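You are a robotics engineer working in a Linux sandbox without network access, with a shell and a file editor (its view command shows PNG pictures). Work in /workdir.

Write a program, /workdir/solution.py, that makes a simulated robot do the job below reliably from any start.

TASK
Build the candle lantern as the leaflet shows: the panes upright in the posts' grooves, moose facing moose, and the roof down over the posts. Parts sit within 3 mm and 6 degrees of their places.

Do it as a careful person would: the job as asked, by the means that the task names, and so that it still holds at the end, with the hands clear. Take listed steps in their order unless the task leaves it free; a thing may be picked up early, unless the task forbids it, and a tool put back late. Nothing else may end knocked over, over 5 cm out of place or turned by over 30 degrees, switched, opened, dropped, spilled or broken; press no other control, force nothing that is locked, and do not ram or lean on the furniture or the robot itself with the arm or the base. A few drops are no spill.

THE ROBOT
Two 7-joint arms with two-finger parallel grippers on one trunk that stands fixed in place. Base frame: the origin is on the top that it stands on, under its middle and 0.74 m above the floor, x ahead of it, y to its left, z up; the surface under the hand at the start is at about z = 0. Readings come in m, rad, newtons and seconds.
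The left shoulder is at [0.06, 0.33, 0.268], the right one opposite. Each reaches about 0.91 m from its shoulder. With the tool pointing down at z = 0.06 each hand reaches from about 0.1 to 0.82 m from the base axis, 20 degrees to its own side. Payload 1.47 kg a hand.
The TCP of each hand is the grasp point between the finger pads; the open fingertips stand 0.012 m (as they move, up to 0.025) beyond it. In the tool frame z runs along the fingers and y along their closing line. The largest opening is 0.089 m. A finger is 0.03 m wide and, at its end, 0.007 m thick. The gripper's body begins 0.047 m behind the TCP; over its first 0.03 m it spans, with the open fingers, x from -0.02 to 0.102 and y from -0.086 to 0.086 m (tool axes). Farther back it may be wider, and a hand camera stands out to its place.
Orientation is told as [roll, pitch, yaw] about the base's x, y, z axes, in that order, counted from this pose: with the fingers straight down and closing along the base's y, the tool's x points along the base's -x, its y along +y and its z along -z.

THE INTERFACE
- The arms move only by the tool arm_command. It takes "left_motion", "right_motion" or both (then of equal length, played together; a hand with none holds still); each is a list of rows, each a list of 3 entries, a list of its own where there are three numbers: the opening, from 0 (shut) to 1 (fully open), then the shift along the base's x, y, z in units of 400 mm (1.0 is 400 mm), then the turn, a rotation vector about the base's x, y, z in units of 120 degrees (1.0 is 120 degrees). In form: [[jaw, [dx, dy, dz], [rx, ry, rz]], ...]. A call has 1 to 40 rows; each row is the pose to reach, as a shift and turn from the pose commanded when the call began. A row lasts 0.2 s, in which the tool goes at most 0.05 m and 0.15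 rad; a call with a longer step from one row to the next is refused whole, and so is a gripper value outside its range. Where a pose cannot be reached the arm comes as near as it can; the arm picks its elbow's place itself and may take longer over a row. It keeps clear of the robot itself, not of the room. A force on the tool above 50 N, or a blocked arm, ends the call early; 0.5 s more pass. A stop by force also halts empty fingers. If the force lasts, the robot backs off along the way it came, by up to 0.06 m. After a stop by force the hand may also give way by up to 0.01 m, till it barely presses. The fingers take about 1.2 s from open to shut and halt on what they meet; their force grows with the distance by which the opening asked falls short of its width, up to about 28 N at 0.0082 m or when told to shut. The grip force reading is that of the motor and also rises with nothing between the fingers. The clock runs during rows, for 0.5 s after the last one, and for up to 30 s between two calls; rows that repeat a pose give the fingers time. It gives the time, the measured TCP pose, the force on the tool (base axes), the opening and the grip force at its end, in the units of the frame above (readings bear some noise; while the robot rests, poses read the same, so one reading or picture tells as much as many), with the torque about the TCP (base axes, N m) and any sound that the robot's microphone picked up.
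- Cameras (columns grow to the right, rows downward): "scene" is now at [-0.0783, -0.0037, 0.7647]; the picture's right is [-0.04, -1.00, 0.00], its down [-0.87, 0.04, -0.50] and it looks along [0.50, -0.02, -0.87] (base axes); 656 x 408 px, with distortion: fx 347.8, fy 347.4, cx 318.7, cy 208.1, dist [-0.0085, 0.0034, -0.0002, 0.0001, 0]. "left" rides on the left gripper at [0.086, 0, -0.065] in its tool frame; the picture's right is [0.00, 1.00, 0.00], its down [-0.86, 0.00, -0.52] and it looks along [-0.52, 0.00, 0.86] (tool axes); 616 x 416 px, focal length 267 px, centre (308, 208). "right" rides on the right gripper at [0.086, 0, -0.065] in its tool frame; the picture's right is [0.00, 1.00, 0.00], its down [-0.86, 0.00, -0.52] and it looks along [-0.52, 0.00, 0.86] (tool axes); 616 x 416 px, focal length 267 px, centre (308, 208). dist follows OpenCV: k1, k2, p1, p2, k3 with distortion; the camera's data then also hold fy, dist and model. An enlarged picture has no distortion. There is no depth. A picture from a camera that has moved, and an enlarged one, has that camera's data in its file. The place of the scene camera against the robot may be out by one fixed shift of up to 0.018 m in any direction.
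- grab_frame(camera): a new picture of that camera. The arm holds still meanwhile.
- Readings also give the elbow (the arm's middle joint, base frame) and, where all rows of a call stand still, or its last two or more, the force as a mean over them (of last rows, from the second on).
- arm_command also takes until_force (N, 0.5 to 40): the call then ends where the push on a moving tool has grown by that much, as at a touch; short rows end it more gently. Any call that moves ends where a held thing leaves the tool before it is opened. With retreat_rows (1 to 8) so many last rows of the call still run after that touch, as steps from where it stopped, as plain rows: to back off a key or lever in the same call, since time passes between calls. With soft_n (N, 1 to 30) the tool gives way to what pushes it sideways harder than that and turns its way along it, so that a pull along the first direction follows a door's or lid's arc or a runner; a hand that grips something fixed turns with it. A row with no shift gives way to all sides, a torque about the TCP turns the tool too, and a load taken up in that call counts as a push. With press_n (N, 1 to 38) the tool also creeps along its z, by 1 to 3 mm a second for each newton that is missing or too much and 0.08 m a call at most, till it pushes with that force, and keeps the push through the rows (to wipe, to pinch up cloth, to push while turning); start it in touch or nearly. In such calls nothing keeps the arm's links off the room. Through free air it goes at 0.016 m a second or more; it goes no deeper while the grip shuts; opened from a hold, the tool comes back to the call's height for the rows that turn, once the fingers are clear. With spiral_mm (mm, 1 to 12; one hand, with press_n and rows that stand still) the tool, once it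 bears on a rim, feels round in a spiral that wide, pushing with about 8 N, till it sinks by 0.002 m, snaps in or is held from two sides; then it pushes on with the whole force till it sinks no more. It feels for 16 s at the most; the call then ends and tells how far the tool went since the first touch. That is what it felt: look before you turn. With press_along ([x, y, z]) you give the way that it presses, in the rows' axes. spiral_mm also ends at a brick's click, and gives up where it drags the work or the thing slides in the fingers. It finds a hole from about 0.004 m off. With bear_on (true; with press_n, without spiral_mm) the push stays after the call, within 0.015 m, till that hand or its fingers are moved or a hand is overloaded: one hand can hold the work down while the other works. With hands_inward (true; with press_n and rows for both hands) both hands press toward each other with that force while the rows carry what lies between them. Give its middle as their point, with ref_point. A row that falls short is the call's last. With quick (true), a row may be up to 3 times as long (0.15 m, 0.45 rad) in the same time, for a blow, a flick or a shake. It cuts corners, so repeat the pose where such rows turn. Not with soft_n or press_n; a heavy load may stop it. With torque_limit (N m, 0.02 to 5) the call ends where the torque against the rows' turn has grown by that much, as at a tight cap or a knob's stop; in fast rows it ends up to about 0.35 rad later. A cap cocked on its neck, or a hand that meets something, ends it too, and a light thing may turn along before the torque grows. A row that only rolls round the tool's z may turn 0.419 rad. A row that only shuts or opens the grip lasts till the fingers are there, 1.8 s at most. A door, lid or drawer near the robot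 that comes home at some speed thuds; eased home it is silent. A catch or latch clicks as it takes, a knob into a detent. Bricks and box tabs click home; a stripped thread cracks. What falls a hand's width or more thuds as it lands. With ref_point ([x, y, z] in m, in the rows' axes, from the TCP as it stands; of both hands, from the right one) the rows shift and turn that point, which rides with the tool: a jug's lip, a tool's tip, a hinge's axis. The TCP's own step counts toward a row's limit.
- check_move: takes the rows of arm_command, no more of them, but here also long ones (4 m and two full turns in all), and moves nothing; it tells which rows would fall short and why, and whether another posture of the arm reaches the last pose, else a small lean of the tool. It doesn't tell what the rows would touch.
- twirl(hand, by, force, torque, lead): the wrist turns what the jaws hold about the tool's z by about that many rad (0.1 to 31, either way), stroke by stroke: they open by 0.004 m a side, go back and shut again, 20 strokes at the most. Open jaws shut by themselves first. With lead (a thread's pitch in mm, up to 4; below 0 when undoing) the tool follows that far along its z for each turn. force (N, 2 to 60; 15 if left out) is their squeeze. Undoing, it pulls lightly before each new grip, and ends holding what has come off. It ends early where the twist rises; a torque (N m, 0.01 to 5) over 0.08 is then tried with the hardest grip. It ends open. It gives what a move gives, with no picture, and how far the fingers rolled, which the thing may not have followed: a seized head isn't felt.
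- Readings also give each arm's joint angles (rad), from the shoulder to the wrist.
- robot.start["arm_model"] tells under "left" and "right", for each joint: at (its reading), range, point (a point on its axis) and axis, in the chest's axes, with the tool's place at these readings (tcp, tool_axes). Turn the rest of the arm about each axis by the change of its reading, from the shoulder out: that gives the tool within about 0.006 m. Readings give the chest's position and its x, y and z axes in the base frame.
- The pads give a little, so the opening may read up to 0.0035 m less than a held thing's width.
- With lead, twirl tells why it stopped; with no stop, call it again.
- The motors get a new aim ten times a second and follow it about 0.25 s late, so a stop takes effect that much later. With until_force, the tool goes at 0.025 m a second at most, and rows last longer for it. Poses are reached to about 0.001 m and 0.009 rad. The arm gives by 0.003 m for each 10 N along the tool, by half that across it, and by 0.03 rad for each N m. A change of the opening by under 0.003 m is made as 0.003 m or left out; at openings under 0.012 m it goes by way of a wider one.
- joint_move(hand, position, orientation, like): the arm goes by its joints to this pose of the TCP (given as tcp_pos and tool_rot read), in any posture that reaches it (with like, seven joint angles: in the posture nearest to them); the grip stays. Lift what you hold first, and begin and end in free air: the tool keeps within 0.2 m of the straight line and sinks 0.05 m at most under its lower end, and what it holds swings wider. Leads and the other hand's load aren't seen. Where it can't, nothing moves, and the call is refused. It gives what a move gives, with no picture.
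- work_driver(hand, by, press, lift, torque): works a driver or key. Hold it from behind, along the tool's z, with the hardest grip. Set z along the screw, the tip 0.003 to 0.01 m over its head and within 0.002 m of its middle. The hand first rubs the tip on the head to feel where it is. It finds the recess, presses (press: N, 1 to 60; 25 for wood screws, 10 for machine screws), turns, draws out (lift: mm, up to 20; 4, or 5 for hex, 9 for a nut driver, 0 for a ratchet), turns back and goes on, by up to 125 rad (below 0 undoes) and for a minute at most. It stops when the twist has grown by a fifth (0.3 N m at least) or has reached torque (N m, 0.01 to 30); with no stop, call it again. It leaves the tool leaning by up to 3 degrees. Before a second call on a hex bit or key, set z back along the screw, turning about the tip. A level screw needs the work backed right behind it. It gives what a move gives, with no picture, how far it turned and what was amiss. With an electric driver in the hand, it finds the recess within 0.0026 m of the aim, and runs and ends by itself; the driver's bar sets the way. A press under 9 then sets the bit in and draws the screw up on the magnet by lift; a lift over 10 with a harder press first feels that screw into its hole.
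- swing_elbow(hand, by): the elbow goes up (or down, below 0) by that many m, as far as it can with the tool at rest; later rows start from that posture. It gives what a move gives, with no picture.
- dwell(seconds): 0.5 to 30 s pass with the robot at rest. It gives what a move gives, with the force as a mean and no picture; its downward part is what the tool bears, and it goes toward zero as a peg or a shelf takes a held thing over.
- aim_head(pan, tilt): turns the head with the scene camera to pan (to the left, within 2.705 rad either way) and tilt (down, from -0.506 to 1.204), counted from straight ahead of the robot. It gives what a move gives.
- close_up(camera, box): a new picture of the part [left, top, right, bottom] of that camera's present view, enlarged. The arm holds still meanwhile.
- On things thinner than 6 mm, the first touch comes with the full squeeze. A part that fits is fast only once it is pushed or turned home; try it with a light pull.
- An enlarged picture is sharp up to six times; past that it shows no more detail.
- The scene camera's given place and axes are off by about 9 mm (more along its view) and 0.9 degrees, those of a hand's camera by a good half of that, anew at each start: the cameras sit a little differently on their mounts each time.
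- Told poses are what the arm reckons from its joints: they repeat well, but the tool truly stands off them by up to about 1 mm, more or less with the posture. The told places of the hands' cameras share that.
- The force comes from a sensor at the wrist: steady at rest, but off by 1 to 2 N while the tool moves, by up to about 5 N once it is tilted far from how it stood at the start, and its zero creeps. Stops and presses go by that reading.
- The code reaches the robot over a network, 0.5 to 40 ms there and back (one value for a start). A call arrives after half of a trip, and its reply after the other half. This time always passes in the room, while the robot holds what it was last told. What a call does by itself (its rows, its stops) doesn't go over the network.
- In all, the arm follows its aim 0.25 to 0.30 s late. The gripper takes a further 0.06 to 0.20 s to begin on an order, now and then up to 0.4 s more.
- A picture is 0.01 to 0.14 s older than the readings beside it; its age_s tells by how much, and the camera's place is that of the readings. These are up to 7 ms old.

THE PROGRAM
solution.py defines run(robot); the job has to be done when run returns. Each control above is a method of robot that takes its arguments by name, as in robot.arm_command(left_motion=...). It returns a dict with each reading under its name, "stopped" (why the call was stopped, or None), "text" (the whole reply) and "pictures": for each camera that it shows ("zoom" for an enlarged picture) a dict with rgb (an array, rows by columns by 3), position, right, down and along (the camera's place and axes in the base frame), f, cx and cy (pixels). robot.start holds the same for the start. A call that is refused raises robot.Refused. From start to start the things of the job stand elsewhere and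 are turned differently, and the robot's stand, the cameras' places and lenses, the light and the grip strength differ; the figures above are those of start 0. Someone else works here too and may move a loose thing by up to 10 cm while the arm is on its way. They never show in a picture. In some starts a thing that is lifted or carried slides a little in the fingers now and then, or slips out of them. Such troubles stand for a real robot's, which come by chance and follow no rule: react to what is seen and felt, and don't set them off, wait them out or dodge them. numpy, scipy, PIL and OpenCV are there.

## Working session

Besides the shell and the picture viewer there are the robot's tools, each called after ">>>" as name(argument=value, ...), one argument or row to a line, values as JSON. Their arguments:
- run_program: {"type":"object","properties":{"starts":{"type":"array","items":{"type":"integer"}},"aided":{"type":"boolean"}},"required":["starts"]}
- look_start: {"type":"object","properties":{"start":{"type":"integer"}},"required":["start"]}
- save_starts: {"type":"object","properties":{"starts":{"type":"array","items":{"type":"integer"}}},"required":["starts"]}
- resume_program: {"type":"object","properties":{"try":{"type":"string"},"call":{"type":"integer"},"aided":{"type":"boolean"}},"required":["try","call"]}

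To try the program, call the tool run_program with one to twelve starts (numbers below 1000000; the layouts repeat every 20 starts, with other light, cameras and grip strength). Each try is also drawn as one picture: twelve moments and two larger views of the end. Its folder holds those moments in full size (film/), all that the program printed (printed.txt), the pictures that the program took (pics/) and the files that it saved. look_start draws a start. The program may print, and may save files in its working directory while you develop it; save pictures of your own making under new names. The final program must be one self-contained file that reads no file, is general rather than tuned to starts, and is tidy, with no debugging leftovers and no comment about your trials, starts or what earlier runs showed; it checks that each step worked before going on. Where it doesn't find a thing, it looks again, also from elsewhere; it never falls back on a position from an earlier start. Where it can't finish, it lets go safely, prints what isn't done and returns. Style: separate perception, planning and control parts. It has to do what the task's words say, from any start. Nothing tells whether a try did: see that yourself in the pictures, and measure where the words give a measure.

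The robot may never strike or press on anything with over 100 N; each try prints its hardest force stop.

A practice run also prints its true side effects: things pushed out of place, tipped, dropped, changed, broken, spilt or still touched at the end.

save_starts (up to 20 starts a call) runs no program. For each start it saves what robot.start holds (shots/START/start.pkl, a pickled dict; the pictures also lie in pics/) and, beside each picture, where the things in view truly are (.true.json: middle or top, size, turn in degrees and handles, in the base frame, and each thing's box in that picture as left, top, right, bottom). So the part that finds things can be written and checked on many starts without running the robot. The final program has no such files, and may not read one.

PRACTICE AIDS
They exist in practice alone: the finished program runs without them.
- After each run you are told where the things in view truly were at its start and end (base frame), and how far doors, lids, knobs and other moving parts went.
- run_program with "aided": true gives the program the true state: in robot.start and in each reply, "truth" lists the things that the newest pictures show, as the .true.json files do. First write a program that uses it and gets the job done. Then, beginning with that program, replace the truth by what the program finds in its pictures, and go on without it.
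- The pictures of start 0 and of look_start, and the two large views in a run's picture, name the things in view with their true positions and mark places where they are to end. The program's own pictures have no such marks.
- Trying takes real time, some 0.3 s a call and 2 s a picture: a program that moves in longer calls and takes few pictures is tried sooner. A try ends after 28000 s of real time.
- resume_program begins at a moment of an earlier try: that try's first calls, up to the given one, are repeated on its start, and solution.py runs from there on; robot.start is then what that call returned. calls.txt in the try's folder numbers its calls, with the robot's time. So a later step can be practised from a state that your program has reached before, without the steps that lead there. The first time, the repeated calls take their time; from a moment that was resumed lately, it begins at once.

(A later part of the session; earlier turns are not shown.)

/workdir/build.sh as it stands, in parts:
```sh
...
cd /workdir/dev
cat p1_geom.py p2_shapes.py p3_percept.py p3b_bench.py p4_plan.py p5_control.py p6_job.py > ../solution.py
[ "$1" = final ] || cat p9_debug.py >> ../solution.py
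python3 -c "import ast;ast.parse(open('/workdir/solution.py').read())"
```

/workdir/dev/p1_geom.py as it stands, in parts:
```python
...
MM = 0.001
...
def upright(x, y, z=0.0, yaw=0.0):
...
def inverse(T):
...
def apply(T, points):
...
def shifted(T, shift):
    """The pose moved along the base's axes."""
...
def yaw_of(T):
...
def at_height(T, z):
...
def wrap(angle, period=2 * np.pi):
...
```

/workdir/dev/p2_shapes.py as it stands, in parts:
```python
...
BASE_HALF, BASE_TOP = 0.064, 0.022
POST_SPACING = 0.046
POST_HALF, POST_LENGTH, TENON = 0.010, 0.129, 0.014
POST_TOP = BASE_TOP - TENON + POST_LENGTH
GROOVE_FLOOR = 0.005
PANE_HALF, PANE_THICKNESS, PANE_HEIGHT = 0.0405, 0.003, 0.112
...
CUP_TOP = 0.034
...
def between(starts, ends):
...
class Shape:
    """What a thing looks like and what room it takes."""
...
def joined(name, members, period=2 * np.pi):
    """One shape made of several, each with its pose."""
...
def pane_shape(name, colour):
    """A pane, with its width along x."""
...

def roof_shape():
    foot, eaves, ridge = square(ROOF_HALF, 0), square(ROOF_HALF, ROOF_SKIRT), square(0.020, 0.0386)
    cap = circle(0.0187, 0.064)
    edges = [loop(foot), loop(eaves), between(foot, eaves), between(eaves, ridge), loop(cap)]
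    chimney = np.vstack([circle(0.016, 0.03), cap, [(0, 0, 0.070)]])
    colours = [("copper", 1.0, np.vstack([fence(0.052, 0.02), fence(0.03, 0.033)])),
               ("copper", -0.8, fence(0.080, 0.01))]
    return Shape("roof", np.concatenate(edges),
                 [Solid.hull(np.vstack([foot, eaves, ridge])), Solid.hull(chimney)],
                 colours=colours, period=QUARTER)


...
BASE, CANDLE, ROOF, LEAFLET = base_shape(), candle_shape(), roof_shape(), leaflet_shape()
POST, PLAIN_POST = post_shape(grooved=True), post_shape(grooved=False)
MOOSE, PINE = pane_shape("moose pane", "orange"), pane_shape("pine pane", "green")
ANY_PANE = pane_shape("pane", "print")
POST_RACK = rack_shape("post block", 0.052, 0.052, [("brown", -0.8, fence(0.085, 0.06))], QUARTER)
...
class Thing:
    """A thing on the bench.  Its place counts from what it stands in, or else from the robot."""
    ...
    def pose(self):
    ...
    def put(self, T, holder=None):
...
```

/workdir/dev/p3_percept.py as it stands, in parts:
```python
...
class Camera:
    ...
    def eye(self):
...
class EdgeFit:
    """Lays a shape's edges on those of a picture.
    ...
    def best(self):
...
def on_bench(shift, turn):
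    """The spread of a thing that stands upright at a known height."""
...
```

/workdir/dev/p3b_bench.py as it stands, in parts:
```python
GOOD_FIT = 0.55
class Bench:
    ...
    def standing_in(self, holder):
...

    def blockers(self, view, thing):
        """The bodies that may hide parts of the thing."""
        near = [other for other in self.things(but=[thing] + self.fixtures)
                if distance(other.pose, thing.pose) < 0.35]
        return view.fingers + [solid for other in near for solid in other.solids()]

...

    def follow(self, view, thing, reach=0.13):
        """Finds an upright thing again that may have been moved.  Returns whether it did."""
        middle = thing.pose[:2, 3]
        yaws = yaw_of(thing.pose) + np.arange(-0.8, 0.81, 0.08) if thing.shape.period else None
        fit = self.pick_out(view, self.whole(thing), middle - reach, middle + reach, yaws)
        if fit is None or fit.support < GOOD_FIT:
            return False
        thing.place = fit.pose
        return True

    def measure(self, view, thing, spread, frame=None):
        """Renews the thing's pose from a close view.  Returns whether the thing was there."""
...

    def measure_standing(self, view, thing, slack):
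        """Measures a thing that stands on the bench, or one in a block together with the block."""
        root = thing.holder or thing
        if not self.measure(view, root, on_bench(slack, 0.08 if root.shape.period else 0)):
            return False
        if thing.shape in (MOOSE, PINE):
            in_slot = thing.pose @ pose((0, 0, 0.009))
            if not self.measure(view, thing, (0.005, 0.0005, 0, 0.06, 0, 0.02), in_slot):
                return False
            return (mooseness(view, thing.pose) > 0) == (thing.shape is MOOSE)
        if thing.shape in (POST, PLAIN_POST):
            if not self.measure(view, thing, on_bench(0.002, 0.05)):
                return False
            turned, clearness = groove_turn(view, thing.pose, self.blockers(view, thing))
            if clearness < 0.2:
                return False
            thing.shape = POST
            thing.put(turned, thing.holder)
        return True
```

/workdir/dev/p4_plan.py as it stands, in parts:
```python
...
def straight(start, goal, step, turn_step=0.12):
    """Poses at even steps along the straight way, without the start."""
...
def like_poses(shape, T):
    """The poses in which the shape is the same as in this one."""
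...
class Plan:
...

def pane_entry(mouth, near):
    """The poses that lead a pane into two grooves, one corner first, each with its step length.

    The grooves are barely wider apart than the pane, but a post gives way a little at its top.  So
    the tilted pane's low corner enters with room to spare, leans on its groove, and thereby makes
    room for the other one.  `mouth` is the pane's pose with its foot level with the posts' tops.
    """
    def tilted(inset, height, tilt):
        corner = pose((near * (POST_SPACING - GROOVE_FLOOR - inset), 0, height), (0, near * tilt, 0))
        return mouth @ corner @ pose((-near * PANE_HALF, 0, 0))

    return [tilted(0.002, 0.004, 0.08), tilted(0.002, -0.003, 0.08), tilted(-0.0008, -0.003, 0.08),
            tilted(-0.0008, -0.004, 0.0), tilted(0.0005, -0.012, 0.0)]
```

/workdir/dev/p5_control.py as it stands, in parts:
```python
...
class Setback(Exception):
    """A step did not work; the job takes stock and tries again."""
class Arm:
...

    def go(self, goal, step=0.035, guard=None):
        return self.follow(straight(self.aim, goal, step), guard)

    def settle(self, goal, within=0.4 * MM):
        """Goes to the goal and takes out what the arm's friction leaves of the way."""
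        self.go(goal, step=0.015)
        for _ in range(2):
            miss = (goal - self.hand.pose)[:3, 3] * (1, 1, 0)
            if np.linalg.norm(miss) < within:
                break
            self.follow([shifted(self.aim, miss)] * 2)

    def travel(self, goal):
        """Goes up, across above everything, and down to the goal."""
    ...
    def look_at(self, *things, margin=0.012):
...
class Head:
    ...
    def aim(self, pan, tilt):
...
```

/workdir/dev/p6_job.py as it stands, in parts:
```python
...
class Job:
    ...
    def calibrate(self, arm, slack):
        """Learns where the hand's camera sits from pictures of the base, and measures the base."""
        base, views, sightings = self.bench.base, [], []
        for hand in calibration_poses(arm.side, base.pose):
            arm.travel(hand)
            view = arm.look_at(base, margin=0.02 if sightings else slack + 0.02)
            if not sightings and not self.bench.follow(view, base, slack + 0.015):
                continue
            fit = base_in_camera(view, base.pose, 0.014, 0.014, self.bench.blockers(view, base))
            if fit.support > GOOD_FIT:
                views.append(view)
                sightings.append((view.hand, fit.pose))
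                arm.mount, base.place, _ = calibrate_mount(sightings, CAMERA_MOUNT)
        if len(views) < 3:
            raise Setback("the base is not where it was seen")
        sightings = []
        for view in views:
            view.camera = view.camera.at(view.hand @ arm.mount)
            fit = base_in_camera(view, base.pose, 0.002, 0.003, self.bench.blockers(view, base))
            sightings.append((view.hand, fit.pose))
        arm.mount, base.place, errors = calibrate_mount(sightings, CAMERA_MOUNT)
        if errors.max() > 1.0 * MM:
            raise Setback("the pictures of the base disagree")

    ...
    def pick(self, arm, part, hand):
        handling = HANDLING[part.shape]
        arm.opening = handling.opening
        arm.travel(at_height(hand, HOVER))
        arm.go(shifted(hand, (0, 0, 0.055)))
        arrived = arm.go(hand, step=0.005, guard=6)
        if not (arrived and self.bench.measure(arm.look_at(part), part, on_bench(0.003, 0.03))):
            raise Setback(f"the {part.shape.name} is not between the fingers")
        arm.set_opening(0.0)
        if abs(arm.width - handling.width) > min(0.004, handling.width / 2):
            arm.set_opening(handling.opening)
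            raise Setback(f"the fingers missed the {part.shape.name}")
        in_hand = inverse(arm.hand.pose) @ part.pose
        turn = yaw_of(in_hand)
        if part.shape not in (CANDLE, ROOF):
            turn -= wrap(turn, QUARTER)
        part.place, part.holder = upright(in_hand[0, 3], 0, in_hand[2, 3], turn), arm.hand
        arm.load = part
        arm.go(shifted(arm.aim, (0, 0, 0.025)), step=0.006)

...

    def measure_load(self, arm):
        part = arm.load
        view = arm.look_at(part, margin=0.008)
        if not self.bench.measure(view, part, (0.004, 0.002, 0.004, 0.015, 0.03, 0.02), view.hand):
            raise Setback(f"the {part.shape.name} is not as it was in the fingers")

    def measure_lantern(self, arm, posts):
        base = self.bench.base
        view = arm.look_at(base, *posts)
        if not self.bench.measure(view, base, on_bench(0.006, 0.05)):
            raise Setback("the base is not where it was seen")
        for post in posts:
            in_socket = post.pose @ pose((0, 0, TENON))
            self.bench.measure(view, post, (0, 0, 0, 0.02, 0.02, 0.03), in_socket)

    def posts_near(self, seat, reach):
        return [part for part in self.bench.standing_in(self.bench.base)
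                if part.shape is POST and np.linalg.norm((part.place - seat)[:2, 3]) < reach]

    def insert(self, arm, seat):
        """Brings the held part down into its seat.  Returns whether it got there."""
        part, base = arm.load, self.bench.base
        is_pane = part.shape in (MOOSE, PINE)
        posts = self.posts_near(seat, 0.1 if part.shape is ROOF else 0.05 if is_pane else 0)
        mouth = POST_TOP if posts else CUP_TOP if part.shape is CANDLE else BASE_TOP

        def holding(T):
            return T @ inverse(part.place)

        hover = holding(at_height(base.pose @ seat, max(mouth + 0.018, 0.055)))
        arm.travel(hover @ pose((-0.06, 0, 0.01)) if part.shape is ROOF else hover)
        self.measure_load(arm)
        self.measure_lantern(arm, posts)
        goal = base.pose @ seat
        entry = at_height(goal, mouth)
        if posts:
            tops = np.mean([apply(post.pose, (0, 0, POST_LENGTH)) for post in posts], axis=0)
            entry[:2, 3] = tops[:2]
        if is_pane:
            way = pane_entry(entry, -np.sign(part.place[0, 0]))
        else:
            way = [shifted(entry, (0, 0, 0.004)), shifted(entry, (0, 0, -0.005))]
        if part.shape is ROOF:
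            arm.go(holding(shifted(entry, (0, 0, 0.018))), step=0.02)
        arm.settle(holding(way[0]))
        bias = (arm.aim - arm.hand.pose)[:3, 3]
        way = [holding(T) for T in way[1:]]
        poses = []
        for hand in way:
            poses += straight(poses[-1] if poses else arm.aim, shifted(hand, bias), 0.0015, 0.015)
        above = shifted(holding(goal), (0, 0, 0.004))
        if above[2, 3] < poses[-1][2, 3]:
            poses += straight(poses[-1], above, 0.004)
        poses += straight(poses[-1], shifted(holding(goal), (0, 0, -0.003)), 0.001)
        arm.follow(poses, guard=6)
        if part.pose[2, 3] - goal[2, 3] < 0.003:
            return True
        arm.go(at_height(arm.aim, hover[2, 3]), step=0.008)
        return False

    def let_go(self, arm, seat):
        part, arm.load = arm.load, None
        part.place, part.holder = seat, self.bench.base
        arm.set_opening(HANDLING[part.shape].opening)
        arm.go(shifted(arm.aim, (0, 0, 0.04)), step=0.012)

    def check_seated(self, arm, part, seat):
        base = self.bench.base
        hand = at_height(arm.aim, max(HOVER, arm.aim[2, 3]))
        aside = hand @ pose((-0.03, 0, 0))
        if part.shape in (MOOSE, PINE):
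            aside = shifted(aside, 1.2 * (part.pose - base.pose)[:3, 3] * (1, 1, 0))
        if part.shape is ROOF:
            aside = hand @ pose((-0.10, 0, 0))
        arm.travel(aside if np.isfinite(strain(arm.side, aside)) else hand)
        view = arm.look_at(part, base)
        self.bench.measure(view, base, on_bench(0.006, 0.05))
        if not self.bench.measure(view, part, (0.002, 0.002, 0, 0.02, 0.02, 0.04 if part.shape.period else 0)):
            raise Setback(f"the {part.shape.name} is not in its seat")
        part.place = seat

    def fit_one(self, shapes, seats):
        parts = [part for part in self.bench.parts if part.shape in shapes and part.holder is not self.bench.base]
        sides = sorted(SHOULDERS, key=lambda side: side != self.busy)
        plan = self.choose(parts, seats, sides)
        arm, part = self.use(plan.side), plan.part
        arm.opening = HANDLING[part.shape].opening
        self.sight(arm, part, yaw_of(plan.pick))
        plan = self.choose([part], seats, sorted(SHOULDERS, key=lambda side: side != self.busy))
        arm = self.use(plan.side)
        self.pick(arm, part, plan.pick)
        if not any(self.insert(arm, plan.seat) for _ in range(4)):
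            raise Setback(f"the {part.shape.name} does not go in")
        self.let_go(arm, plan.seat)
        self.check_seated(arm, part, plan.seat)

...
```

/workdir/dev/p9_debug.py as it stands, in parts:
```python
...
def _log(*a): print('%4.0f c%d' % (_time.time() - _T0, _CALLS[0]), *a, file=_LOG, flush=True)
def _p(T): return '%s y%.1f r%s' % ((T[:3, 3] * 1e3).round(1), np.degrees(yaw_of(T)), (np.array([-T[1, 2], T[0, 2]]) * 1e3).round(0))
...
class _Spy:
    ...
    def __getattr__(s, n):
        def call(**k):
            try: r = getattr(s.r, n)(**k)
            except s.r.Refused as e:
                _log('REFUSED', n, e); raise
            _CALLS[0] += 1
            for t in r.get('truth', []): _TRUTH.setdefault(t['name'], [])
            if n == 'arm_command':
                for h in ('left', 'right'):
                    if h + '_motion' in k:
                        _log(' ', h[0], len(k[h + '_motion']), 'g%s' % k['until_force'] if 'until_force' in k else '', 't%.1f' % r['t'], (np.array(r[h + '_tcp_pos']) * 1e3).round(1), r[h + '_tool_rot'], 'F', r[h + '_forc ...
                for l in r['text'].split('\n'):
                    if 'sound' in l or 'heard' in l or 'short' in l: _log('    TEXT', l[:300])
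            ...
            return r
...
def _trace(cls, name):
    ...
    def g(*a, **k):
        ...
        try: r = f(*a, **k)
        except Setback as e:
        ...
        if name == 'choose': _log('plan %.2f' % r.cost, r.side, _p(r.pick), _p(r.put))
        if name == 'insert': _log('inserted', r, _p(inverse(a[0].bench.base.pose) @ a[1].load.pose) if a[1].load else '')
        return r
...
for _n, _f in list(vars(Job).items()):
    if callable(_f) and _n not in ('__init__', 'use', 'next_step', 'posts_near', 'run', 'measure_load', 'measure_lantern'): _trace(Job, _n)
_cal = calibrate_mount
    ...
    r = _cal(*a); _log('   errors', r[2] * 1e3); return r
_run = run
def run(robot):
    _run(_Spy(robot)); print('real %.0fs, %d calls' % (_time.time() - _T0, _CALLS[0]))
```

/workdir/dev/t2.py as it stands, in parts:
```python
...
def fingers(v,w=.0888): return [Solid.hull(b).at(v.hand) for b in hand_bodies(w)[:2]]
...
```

View /workdir/m1.png

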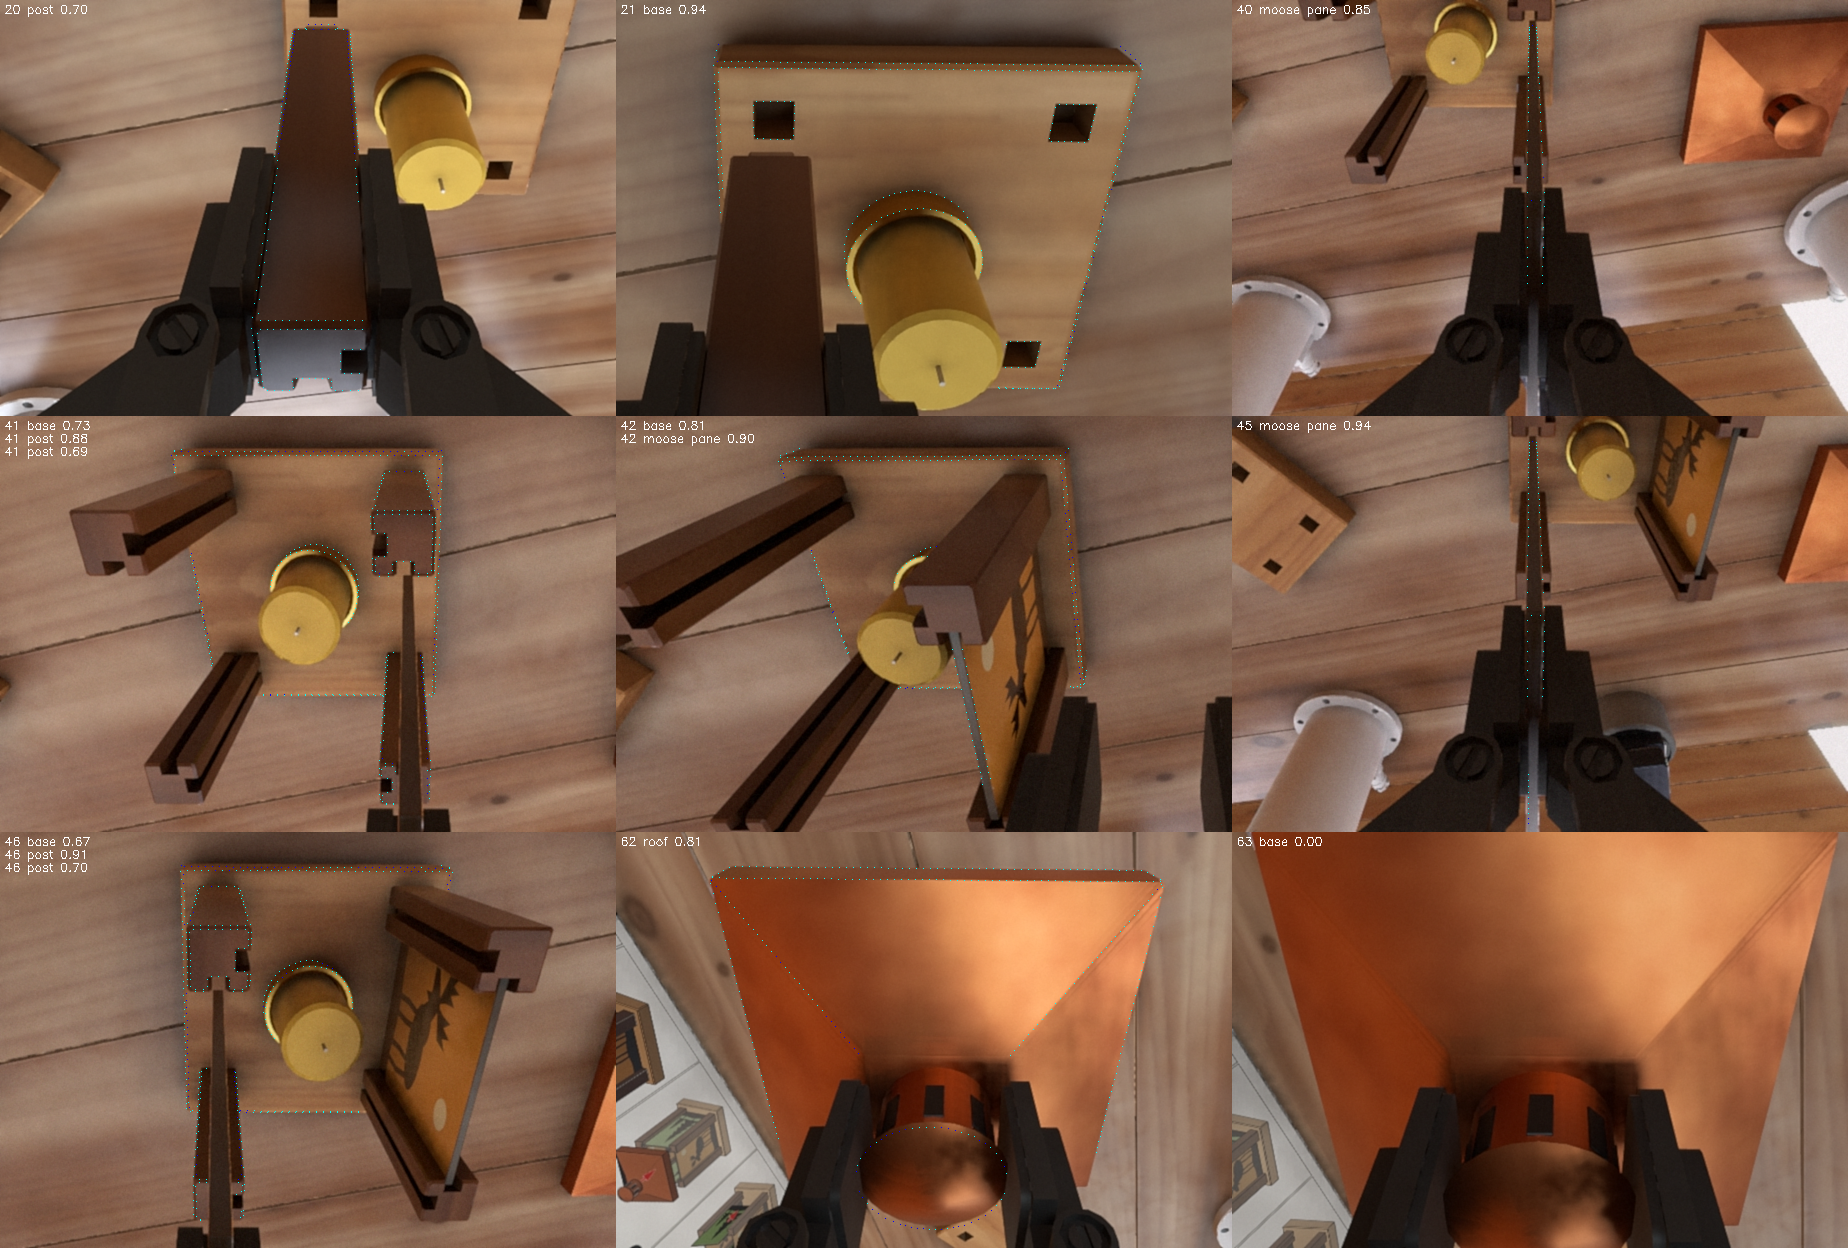

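```bash
cd /workdir; cat > ed.py <<'E'
def sub(f,*pairs):
    p='/workdir/dev/'+f; s=open(p).read()
    for a,b in zip(pairs[::2],pairs[1::2]):
        assert s.count(a)==1,(f,s.count(a),a)
        s=s.replace(a,b)
    open(p,'w').write(s)
def cut(f,a,b,new):
    p='/workdir/dev/'+f; s=open(p).read(); i=s.index(a); j=s.index(b,i+1) if b else len(s)
    open(p,'w').write(s[:i]+new+s[j:])
E
python3 - <<'E'
from ed import *
sub('p3b_bench.py','def follow(self, view, thing, reach=0.13):','def follow(self, view, thing, reach=0.13, least=GOOD_FIT):','if fit is None or fit.support < GOOD_FIT:','if fit is None or fit.support < least:',
'''    def measure_standing(''','''    def measure_lantern(self, view, slack):
        """Renews the base's pose from the edges of the base and of the posts in it."""
        posts = [part for part in self.standing_in(self.base) if part.shape is POST]
        shape = joined("lantern", [(BASE, np.eye(4))] + [(POST, post.place) for post in posts])
        blockers = self.blockers(view, self.base, but=posts)
        fit = EdgeFit(view, shape, self.base.pose, on_bench(slack, 0.05), blockers).best()
        if fit.support >= GOOD_FIT:
            self.base.place = fit.pose
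        return fit.support >= GOOD_FIT

    def measure_standing(''',
'def blockers(self, view, thing):','def blockers(self, view, thing, but=()):','but=[thing] + self.fixtures','but=[thing, *but, *self.fixtures]')
cut('p4_plan.py','    return [tilted(0.002',None,'''    return [tilted(0.003, 0.003, 0.11), tilted(0.003, -0.005, 0.11), tilted(-0.0006, -0.005, 0.11),
            tilted(-0.0010, -0.005, 0.0), tilted(0.0005, -0.012, 0.0)]
''')
sub('p2_shapes.py','''def roof_shape():''','''def pane_end_shape():
    """The -x end of a pane, which is all that the hand's camera sees of one in the fingers.  Only
    its two corners tell how far the pane has slid, so their edges count several times."""
    end = np.array([(-PANE_HALF, y, z) for z in (0, PANE_HEIGHT) for y in (-0.0015, 0.0015)])
    corners = np.repeat(between(end[::2], end[1::2]), 8, axis=0)
    return Shape("pane end", np.concatenate([corners, between(end[:2], end[2:])]), [])


def roof_shape():''','''ANY_PANE = pane_shape("pane", "print")''','''ANY_PANE, PANE_END = pane_shape("pane", "print"), pane_end_shape()''')
sub('p6_job.py','self.bench.follow(view, base, slack + 0.015)','self.bench.follow(view, base, slack + 0.015, least=0.3)',
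'''        part.place, part.holder = upright(in_hand''','''        if part.shape in (MOOSE, PINE):
            turn = 0.0
        part.place, part.holder = upright(in_hand''')
cut('p6_job.py','    def measure_load','    def posts_near','''    def measure_load(self, arm):
        part = arm.load
        seen = Thing(PANE_END, part.place, arm.hand) if part.shape in (MOOSE, PINE) else part
        view = arm.look_at(seen, margin=0.012)
        for spread in ((0.002, 0.0015, 0.002, 0.012, 0.012, 0.02), (0.012, 0.0015, 0.015, 0.012, 0.15, 0.02)):
            fit = EdgeFit(view, seen.shape, part.pose, spread, view.fingers, view.hand).best()
            if fit.support > 0.65:
                break
        if fit.support < GOOD_FIT:
            raise Setback(f"the {part.shape.name} is not as it was in the fingers")
        part.put(fit.pose, arm.hand)

    def measure_seat(self, arm, posts):
        """Measures the lantern, and returns the middle between the tops of these posts."""
        base = self.bench.base
        view = arm.look_at(base, *posts)
        if not self.bench.measure_lantern(view, 0.006):
            raise Setback("the base is not where it was seen")
        tops = []
        for post in posts:
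            fit = EdgeFit(view, POST, post.pose, (0, 0, 0, 0.02, 0.02, 0.03), self.bench.blockers(view, post),
                          post.pose @ pose((0, 0, TENON))).best()
            tops.append(apply(fit.pose if fit.support > GOOD_FIT else post.pose, (0, 0, POST_LENGTH)))
        return np.mean(tops, axis=0) if posts else None

''')
cut('p6_job.py','    def insert','    def let_go','''    def insert(self, arm, seat):
        """Brings the held part down into its seat.  Returns whether it got there."""
        part, base = arm.load, self.bench.base
        is_pane = part.shape in (MOOSE, PINE)
        posts = self.posts_near(seat, 0.05) if is_pane else []
        mouth = {CANDLE: CUP_TOP, POST: BASE_TOP}.get(part.shape, POST_TOP)

        def holding(T):
            return T @ inverse(part.place)

        hover = holding(at_height(base.pose @ seat, mouth + 0.028))
        arm.travel(hover @ pose((0.035, 0, 0)) if part.shape is ROOF else hover)
        self.measure_load(arm)
        between_tops = self.measure_seat(arm, posts)
        goal = base.pose @ seat
        entry = at_height(goal, mouth)
        if is_pane:
            entry[:2, 3] = between_tops[:2]
            way = pane_entry(entry)
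        else:
            way = [shifted(entry, (0, 0, 0.004)), shifted(entry, (0, 0, -0.005))]
        if part.shape is ROOF:
            arm.go(holding(shifted(entry, (0, 0, 0.018))), step=0.02)
        arm.settle(holding(way[0]))
        if all(arm.go(holding(T), 0.0015, 0.015, guard=6) for T in way[1:]):
            above = shifted(holding(goal), (0, 0, 0.004))
            poses = straight(arm.aim, above, 0.005) if above[2, 3] < arm.aim[2, 3] else [arm.aim]
            arm.follow(poses + straight(poses[-1], shifted(above, (0, 0, -0.007)), 0.001), guard=6)
        if part.pose[2, 3] - goal[2, 3] < 0.003:
            return True
        arm.go(at_height(arm.aim, hover[2, 3]), step=0.008)
        return False

''')
sub('p6_job.py','''        self.pick(arm, part, plan.pick)
        if not any(self.insert(arm, plan.seat) for _ in range(4)):''','''        self.pick(arm, part, plan.pick)
        seat = min(like_poses(part.shape, plan.seat),
                   key=lambda like: abs(wrap(yaw_of(self.bench.base.pose @ like @ inverse(part.place)) - yaw_of(plan.put))))
        if not any(self.insert(arm, seat) for _ in range(4)):''','self.let_go(arm, plan.seat)','self.let_go(arm, seat)','self.check_seated(arm, part, plan.seat)','self.check_seated(arm, part, seat)',
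'self.bench.measure(view, base, on_bench(0.006, 0.05))\n        if not','self.bench.measure_lantern(view, 0.006)\n        if not','aside = hand @ pose((-0.10, 0, 0))','aside = shifted(hand @ pose((-0.06, 0, 0)), (0, 0, 0.05))')
sub('p4_plan.py','def pane_entry(mouth, near):','def pane_entry(mouth):','''pose((near * (POST_SPACING - GROOVE_FLOOR - inset), 0, height), (0, near * tilt, 0))''','''pose((inset + GROOVE_FLOOR - POST_SPACING, 0, height), (0, -tilt, 0))''','pose((-near * PANE_HALF, 0, 0))','pose((PANE_HALF, 0, 0))',', each with its step length.','.')
sub('p5_control.py','''    def go(self, goal, step=0.035, guard=None):
        return self.follow(straight(self.aim, goal, step), guard)''','''    def go(self, goal, step=0.035, turn_step=0.12, guard=None):
        return self.follow(straight(self.aim, goal, step, turn_step), guard)''','within=0.4 * MM','within=0.7 * MM')
sub('p9_debug.py',"            for t in r.get('truth', []): _TRUTH.setdefault(t['name'], [])\n","""            if n == 'close_up' and 'truth' in r:
                for arm in _JOB[0].arms.values():
                    if arm.load:
                        ts = [t for t in r['truth'] if np.linalg.norm(np.array(t['centre']) - arm.hand.pose[:3, 3]) < 0.085]
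                        for t in ts: _log('   TRUE in hand', t['name'], apply(inverse(arm.hand.pose), t['centre']) * 1e3, 'tilt', t.get('tilt'), 'yaw', round(np.degrees(wrap(np.radians(t['yaw']) - yaw_of(arm.hand.pose)))))
""","_run = run\n","""_JOB = []; _init = Job.__init__
def _init2(s, r): _JOB.append(s); _init(s, r)
Job.__init__ = _init2
_run = run
""","'measure_load', 'measure_lantern'","'measure_seat'","        if name == 'insert'","        if name == 'measure_load': _log('grip', _p(a[1].load.place))\n        if name == 'insert'",
"('STOP ' + str(r['stopped']))","('STOP ' + str(r['stopped']) + ' || ' + ('' if 'as much as was asked' in r['stopped'] else r['text'][:600].replace('\\n', ' ')))")
E
./build.sh
```

```text
(no output)
```

>>> run_program(
  starts=[1,2,3,4,5,6],
  aided=true,
)

```text
start 1: the program ran to its end; ended at 380 s after 280 calls; force stops 0; side effects: none; picture: runs/010_start1/film.png
truly, at the start (base frame, m): lantern base middle [0.36, 0.036, 0.017], turned 91.0 degrees; pillar candle middle [0.486, 0.109, 0.03], turned 21.0 degrees; grooved post middle [0.401, 0.284, 0.075], turned -103.0 degrees; grooved post middle [0.459, 0.271, 0.075], turned -13.0 degrees; grooved post middle [0.387, 0.226, 0.075], turned -13.0 degrees; grooved post middle [0.446, 0.212, 0.075], turned 167.0 degrees; moose pane middle [0.401, -0.244, 0.062], turned -63.0 degrees; pine pane middle [0.445, -0.333, 0.062], turned -63.0 degrees; moose pane middle [0.495, -0.308, 0.062], turned -63.0 degrees; pine pane middle [0.451, -0.219, 0.062], turned -63.0 degrees; copper roof middle [0.128, -0.127, 0.035], turned 9.0 degrees; pane block middle [0.448, -0.276, 0.012], turned -63.0 degrees; post block middle [0.423, 0.248, 0.012],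 turned -103.0 degrees; lantern leaflet middle [0.641, 0.07, 0.133], turned -95.0 degrees; end plate middle [0.451, 0.502, 0.071], turned -90.0 degrees
truly, at the end (base frame, m): lantern base middle [0.36, 0.035, 0.017], turned 91.0 degrees; pillar candle middle [0.36, 0.035, 0.052], turned 23.0 degrees; grooved post middle [0.315, -0.012, 0.073], turned -176.0 degrees; grooved post middle [0.405, 0.083, 0.073], turned 1.0 degrees; grooved post middle [0.407, -0.009, 0.073], turned -87.0 degrees; grooved post middle [0.312, 0.081, 0.073], turned 91.0 degrees; moose pane middle [0.359, 0.081, 0.078], turned 2.0 degrees; pine pane middle [0.313, 0.035, 0.078], turned 92.0 degrees; moose pane middle [0.361, -0.01, 0.078], turned 1.0 degrees; pine pane middle [0.405, 0.037, 0.078], turned -89.0 degrees; copper roof middle [0.36, 0.035, 0.16], turned 1.0 degrees; pressure gauge middle [0.276, 0.64, 0.021], turned -90.0 degrees; filter pad middle [0.451, 0.537, 0.071], turned -90.0 degrees; hollow frame middle [0.451, 0.572, 0.071], turned -90.0 degrees; end plate middle [0.451, 0.502, 0.071], turned -90.0 degrees; filter pad middle [0.451, 0.607, 0.071], turned -90.0 degrees
real 556s, 280 calls

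start 2: the program crashed; ended at 20 s after 11 calls; force stops 0; side effects: none; picture: runs/010_start2/film.png
truly, at the start (base frame, m): lantern base middle [0.173, 0.182, 0.017], turned 53.0 degrees; pillar candle middle [0.432, 0.108, 0.03], turned -107.0 degrees; grooved post middle [0.371, 0.268, 0.075], turned -75.0 degrees; grooved post middle [0.429, 0.283, 0.075], turned 15.0 degrees; grooved post middle [0.386, 0.21, 0.075], turned 15.0 degrees; grooved post middle [0.444, 0.225, 0.075], turned -165.0 degrees; moose pane middle [0.326, -0.146, 0.062], turned -80.0 degrees; pine pane middle [0.344, -0.245, 0.062], turned -80.0 degrees; moose pane middle [0.398, -0.235, 0.062], turned -80.0 degrees; pine pane middle [0.381, -0.137, 0.062], turned -80.0 degrees; copper roof middle [0.195, -0.164, 0.035], turned 145.0 degrees; post block middle [0.408, 0.247, 0.012], turned -75.0 degrees; lantern leaflet middle [0.609, 0.003, 0.133], turned -89.0 degrees; pane block middle [0.362, -0.191, 0.012], turned -80.0 degrees; end plate middle [0.451, 0.502, 0.071], turned -90.0 degrees; filter pad middle [0.451, 0.537, 0.071], turned -90.0 degrees
truly, at the end (base frame, m): lantern base middle [0.173, 0.182, 0.017], turned 53.0 degrees; pillar candle middle [0.432, 0.108, 0.03], turned -107.0 degrees; grooved post middle [0.371, 0.268, 0.075], turned -75.0 degrees; grooved post middle [0.429, 0.283, 0.075], turned 15.0 degrees; grooved post middle [0.386, 0.21, 0.075], turned 15.0 degrees; grooved post middle [0.444, 0.225, 0.075], turned -165.0 degrees; moose pane middle [0.326, -0.146, 0.062], turned -80.0 degrees; pine pane middle [0.344, -0.245, 0.062], turned -80.0 degrees; moose pane middle [0.398, -0.235, 0.062], turned -80.0 degrees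; pine pane middle [0.381, -0.137, 0.062], turned -80.0 degrees; copper roof middle [0.195, -0.164, 0.035], turned 145.0 degrees; post block middle [0.408, 0.247, 0.012], turned -75.0 degrees; pressure gauge middle [0.276, 0.64, 0.021], turned -90.0 degrees; filter pad middle [0.451, 0.537, 0.071], turned -90.0 degrees; hollow frame middle [0.451, 0.572, 0.071], turned -90.0 degrees; end plate middle [0.451, 0.502, 0.071], turned -90.0 degrees
Traceback (most recent call last):
  File "solution.py", line 1548, in run
    _run(_Spy(robot)); print('real %.0fs, %d calls' % (_time.time() - _T0, _CALLS[0]))
    ~~~~^^^^^^^^^^^^^
  File "solution.py", line 1475, in run
    Job(robot).run()
    ~~~~~~~~~~~~~~^^
  File "solution.py", line 1459, in run
    self.prepare()
    ~~~~~~~~~~~~^^
  File "solution.py", line 1528, in g
    try: r = f(*a, **k)
             ~^^^^^^^^^
  File "solution.py", line 1277, in prepare
    self.calibrate(self.use("right"), 0.04)
    ~~~~~~~~~~~~~~^^^^^^^^^^^^^^^^^^^^^^^^^
  File "solution.py", line 1528, in g
    try: r = f(*a, **k)
             ~^^^^^^^^^
  File "solution.py", line 1252, in calibrate
    arm.travel(hand)
    ~~~~~~~~~~^^^^^^
  File "solution.py", line 1169, in travel
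    raise Setback(f"the {self.side} arm fell short")
<run_path>.Setback: the right arm fell short

start 3: the program ran to its end; ended at 364 s after 302 calls; force stops 0; side effects: none; picture: runs/010_start3/film.png
truly, at the start (base frame, m): lantern base middle [0.369, 0.071, 0.017], turned -180.0 degrees; pillar candle middle [0.223, 0.361, 0.03], turned -104.0 degrees; grooved post middle [0.282, 0.262, 0.075], turned -92.0 degrees; grooved post middle [0.342, 0.26, 0.075], turned -2.0 degrees; grooved post middle [0.28, 0.202, 0.075], turned -2.0 degrees; grooved post middle [0.34, 0.2, 0.075], turned 178.0 degrees; moose pane middle [0.347, -0.122, 0.062], turned -87.0 degrees; pine pane middle [0.353, -0.222, 0.062], turned -87.0 degrees; moose pane middle [0.409, -0.218, 0.062], turned -87.0 degrees; pine pane middle [0.402, -0.118, 0.062], turned -87.0 degrees; copper roof middle [0.208, -0.292, 0.035], turned -56.0 degrees; pane block middle [0.378, -0.17, 0.012], turned -87.0 degrees; post block middle [0.311, 0.231, 0.012], turned -92.0 degrees; lantern leaflet middle [0.55, 0.02, 0.133], turned -90.0 degrees; end plate middle [0.351, 0.502, 0.071], turned -90.0 degrees
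truly, at the end (base frame, m): lantern base middle [0.37, 0.071, 0.017], turned -180.0 degrees; pillar candle middle [0.37, 0.071, 0.052], turned -164.0 degrees; grooved post middle [0.324, 0.117, 0.073], turned 92.0 degrees; grooved post middle [0.416, 0.026, 0.073], turned -90.0 degrees; grooved post middle [0.416, 0.118, 0.073], turned 0.0 degrees; grooved post middle [0.324, 0.025, 0.073], turned -178.0 degrees; moose pane middle [0.324, 0.07, 0.078], turned -90.0 degrees; pine pane middle [0.371, 0.026, 0.078], turned 0.0 degrees; moose pane middle [0.416, 0.072, 0.078], turned -90.0 degrees; pine pane middle [0.37, 0.118, 0.078], turned 180.0 degrees; copper roof middle [0.208, -0.292, 0.035], turned -56.0 degrees; filter pad middle [0.351, 0.537, 0.071], turned -90.0 degrees; hollow frame middle [0.351, 0.572, 0.071], turned -90.0 degrees; end plate middle [0.351, 0.502, 0.071], turned -90.0 degrees; filter pad middle [0.351, 0.607, 0.071], turned -90.0 degrees; waffle plate middle [0.351, 0.642, 0.071], turned 90.0 degrees
setback: no way to reach the roof
setback: no way to reach the roof
setback: no way to reach the roof
real 563s, 302 calls

start 4: the program ran to its end; ended at 225 s after 166 calls; force stops 0; side effects: none; picture: runs/010_start4/film.png
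truly, at the start (base frame, m): lantern base middle [0.358, 0.018, 0.017], turned 1.0 degrees; pillar candle middle [0.202, 0.049, 0.03], turned 129.0 degrees; grooved post middle [0.301, 0.231, 0.075], turned -120.0 degrees; grooved post middle [0.353, 0.2, 0.075], turned -30.0 degrees; grooved post middle [0.271, 0.179, 0.075], turned -30.0 degrees; grooved post middle [0.323, 0.149, 0.075], turned 150.0 degrees; moose pane middle [0.394, -0.197, 0.062], turned -93.0 degrees; pine pane middle [0.389, -0.296, 0.062], turned -93.0 degrees; moose pane middle [0.444, -0.299, 0.062], turned -93.0 degrees; pine pane middle [0.45, -0.2, 0.062], turned -93.0 degrees; copper roof middle [0.128, -0.174, 0.035], turned -35.0 degrees; lantern leaflet middle [0.561, 0.122, 0.133], turned -91.0 degrees; pane block middle [0.419, -0.248, 0.012], turned -93.0 degrees; post block middle [0.312, 0.19, 0.012], turned -120.0 degrees
truly, at the end (base frame, m): lantern base middle [0.359, 0.018, 0.017], turned 0.0 degrees; pillar candle middle [0.359, 0.017, 0.052], turned 144.0 degrees; grooved post middle [0.313, -0.029, 0.073], turned -179.0 degrees; grooved post middle [0.405, -0.028, 0.073], turned -90.0 degrees; grooved post middle [0.404, 0.064, 0.073], turned 1.0 degrees; grooved post middle [0.313, 0.063, 0.073], turned 91.0 degrees; moose pane middle [0.394, -0.197, 0.062], turned -93.0 degrees; pine pane middle [0.389, -0.296, 0.062], turned -93.0 degrees; moose pane middle [0.444, -0.299, 0.062], turned -93.0 degrees; pine pane middle [0.45, -0.2, 0.062], turned -93.0 degrees; copper roof middle [0.128, -0.174, 0.035], turned -35.0 degrees; filter pad middle [0.401, 0.537, 0.071], turned -90.0 degrees; hollow frame middle [0.401, 0.572, 0.071], turned -90.0 degrees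; end plate middle [0.401, 0.502, 0.071], turned -90.0 degrees; filter pad middle [0.401, 0.607, 0.071], turned -90.0 degrees; pressure gauge middle [0.226, 0.64, 0.021], turned -90.0 degrees
setback: the moose pane is not where it was seen
setback: the moose pane is not where it was seen
setback: the moose pane is not where it was seen
real 293s, 166 calls

start 5: the program ran to its end; ended at 397 s after 279 calls; force stops 0; side effects: none; picture: runs/010_start5/film.png
truly, at the start (base frame, m): lantern base middle [0.397, 0.048, 0.017], turned -89.0 degrees; pillar candle middle [0.173, 0.239, 0.03], turned 166.0 degrees; grooved post middle [0.327, 0.222, 0.075], turned -80.0 degrees; grooved post middle [0.387, 0.232, 0.075], turned 10.0 degrees; grooved post middle [0.337, 0.163, 0.075], turned 10.0 degrees; grooved post middle [0.397, 0.173, 0.075], turned -170.0 degrees; moose pane middle [0.333, -0.258, 0.062], turned -90.0 degrees; pine pane middle [0.334, -0.358, 0.062], turned -90.0 degrees; moose pane middle [0.39, -0.358, 0.062], turned -90.0 degrees; pine pane middle [0.389, -0.258, 0.062], turned -90.0 degrees; copper roof middle [0.22, -0.009, 0.035], turned 1.0 degrees; pane block middle [0.361, -0.308, 0.012], turned -90.0 degrees; post block middle [0.362, 0.197, 0.012], turned -80.0 degrees; lantern leaflet middle [0.595, -0.021, 0.133], turned -89.0 degrees; end plate middle [0.401, 0.452, 0.071], turned -90.0 degrees
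truly, at the end (base frame, m): lantern base middle [0.397, 0.048, 0.017], turned -89.0 degrees; grooved post middle [0.444, 0.002, 0.073], turned -88.0 degrees; grooved post middle [0.35, 0.092, 0.073], turned 92.0 degrees; grooved post middle [0.442, 0.094, 0.073], turned 2.0 degrees; grooved post middle [0.352, 0.0, 0.073], turned -179.0 degrees; moose pane middle [0.396, 0.093, 0.078], turned 1.0 degrees; pine pane middle [0.352, 0.047, 0.078], turned -88.0 degrees; copper roof middle [0.396, 0.047, 0.16], turned 1.0 degrees; hollow frame middle [0.401, 0.522, 0.071], turned -90.0 degrees; filter pad middle [0.401, 0.557, 0.071], turned -90.0 degrees; pressure gauge middle [0.226, 0.59, 0.021], turned -90.0 degrees; filter pad middle [0.401, 0.487, 0.071], turned -90.0 degrees; waffle plate middle [0.401, 0.592, 0.071], turned 90.0 degrees; end plate middle [0.401, 0.452, 0.071], turned -90.0 degrees; filter pad middle [0.401, 0.627, 0.071], turned -90.0 degrees; slotted block middle [0.401, 0.54, 0.015], turned -90.0 degrees
setback: the right arm fell short
real 550s, 279 calls

start 6: the program ran to its end; ended at 384 s after 275 calls; force stops 0; side effects: none; picture: runs/010_start6/film.png
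truly, at the start (base frame, m): lantern base middle [0.382, 0.052, 0.017], turned 65.0 degrees; pillar candle middle [0.235, 0.155, 0.03], turned -72.0 degrees; grooved post middle [0.346, 0.315, 0.075], turned -71.0 degrees; grooved post middle [0.403, 0.334, 0.075], turned 19.0 degrees; grooved post middle [0.365, 0.258, 0.075], turned 19.0 degrees; grooved post middle [0.422, 0.277, 0.075], turned -161.0 degrees; moose pane middle [0.379, -0.184, 0.062], turned -109.0 degrees; pine pane middle [0.346, -0.279, 0.062], turned -109.0 degrees; moose pane middle [0.399, -0.297, 0.062], turned -109.0 degrees; pine pane middle [0.432, -0.202, 0.062], turned -109.0 degrees; copper roof middle [0.115, -0.183, 0.035], turned -71.0 degrees; lantern leaflet middle [0.591, 0.082, 0.133], turned -92.0 degrees; pane block middle [0.389, -0.241, 0.012], turned -109.0 degrees; post block middle [0.384, 0.296, 0.012], turned -71.0 degrees
truly, at the end (base frame, m): lantern base middle [0.382, 0.053, 0.017], turned 65.0 degrees; grooved post middle [0.404, -0.008, 0.073], turned -113.0 degrees; grooved post middle [0.443, 0.075, 0.073], turned -25.0 degrees; grooved post middle [0.36, 0.114, 0.073], turned 65.0 degrees; grooved post middle [0.321, 0.03, 0.073], turned 155.0 degrees; moose pane middle [0.424, 0.034, 0.078], turned -115.0 degrees; pine pane middle [0.362, 0.011, 0.078], turned -25.0 degrees; moose pane middle [0.34, 0.073, 0.078], turned -115.0 degrees; pine pane middle [0.402, 0.095, 0.078], turned -25.0 degrees; copper roof middle [0.382, 0.052, 0.16], turned -25.0 degrees; end plate middle [0.401, 0.552, 0.071], turned -90.0 degrees; filter pad middle [0.401, 0.587, 0.071], turned -90.0 degrees; hollow frame middle [0.401, 0.622, 0.071], turned -90.0 degrees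; filter pad middle [0.401, 0.657, 0.071], turned -90.0 degrees; pressure gauge middle [0.226, 0.69, 0.021], turned -90.0 degrees; waffle plate middle [0.401, 0.692, 0.071], turned 90.0 degrees
real 548s, 275 calls
```

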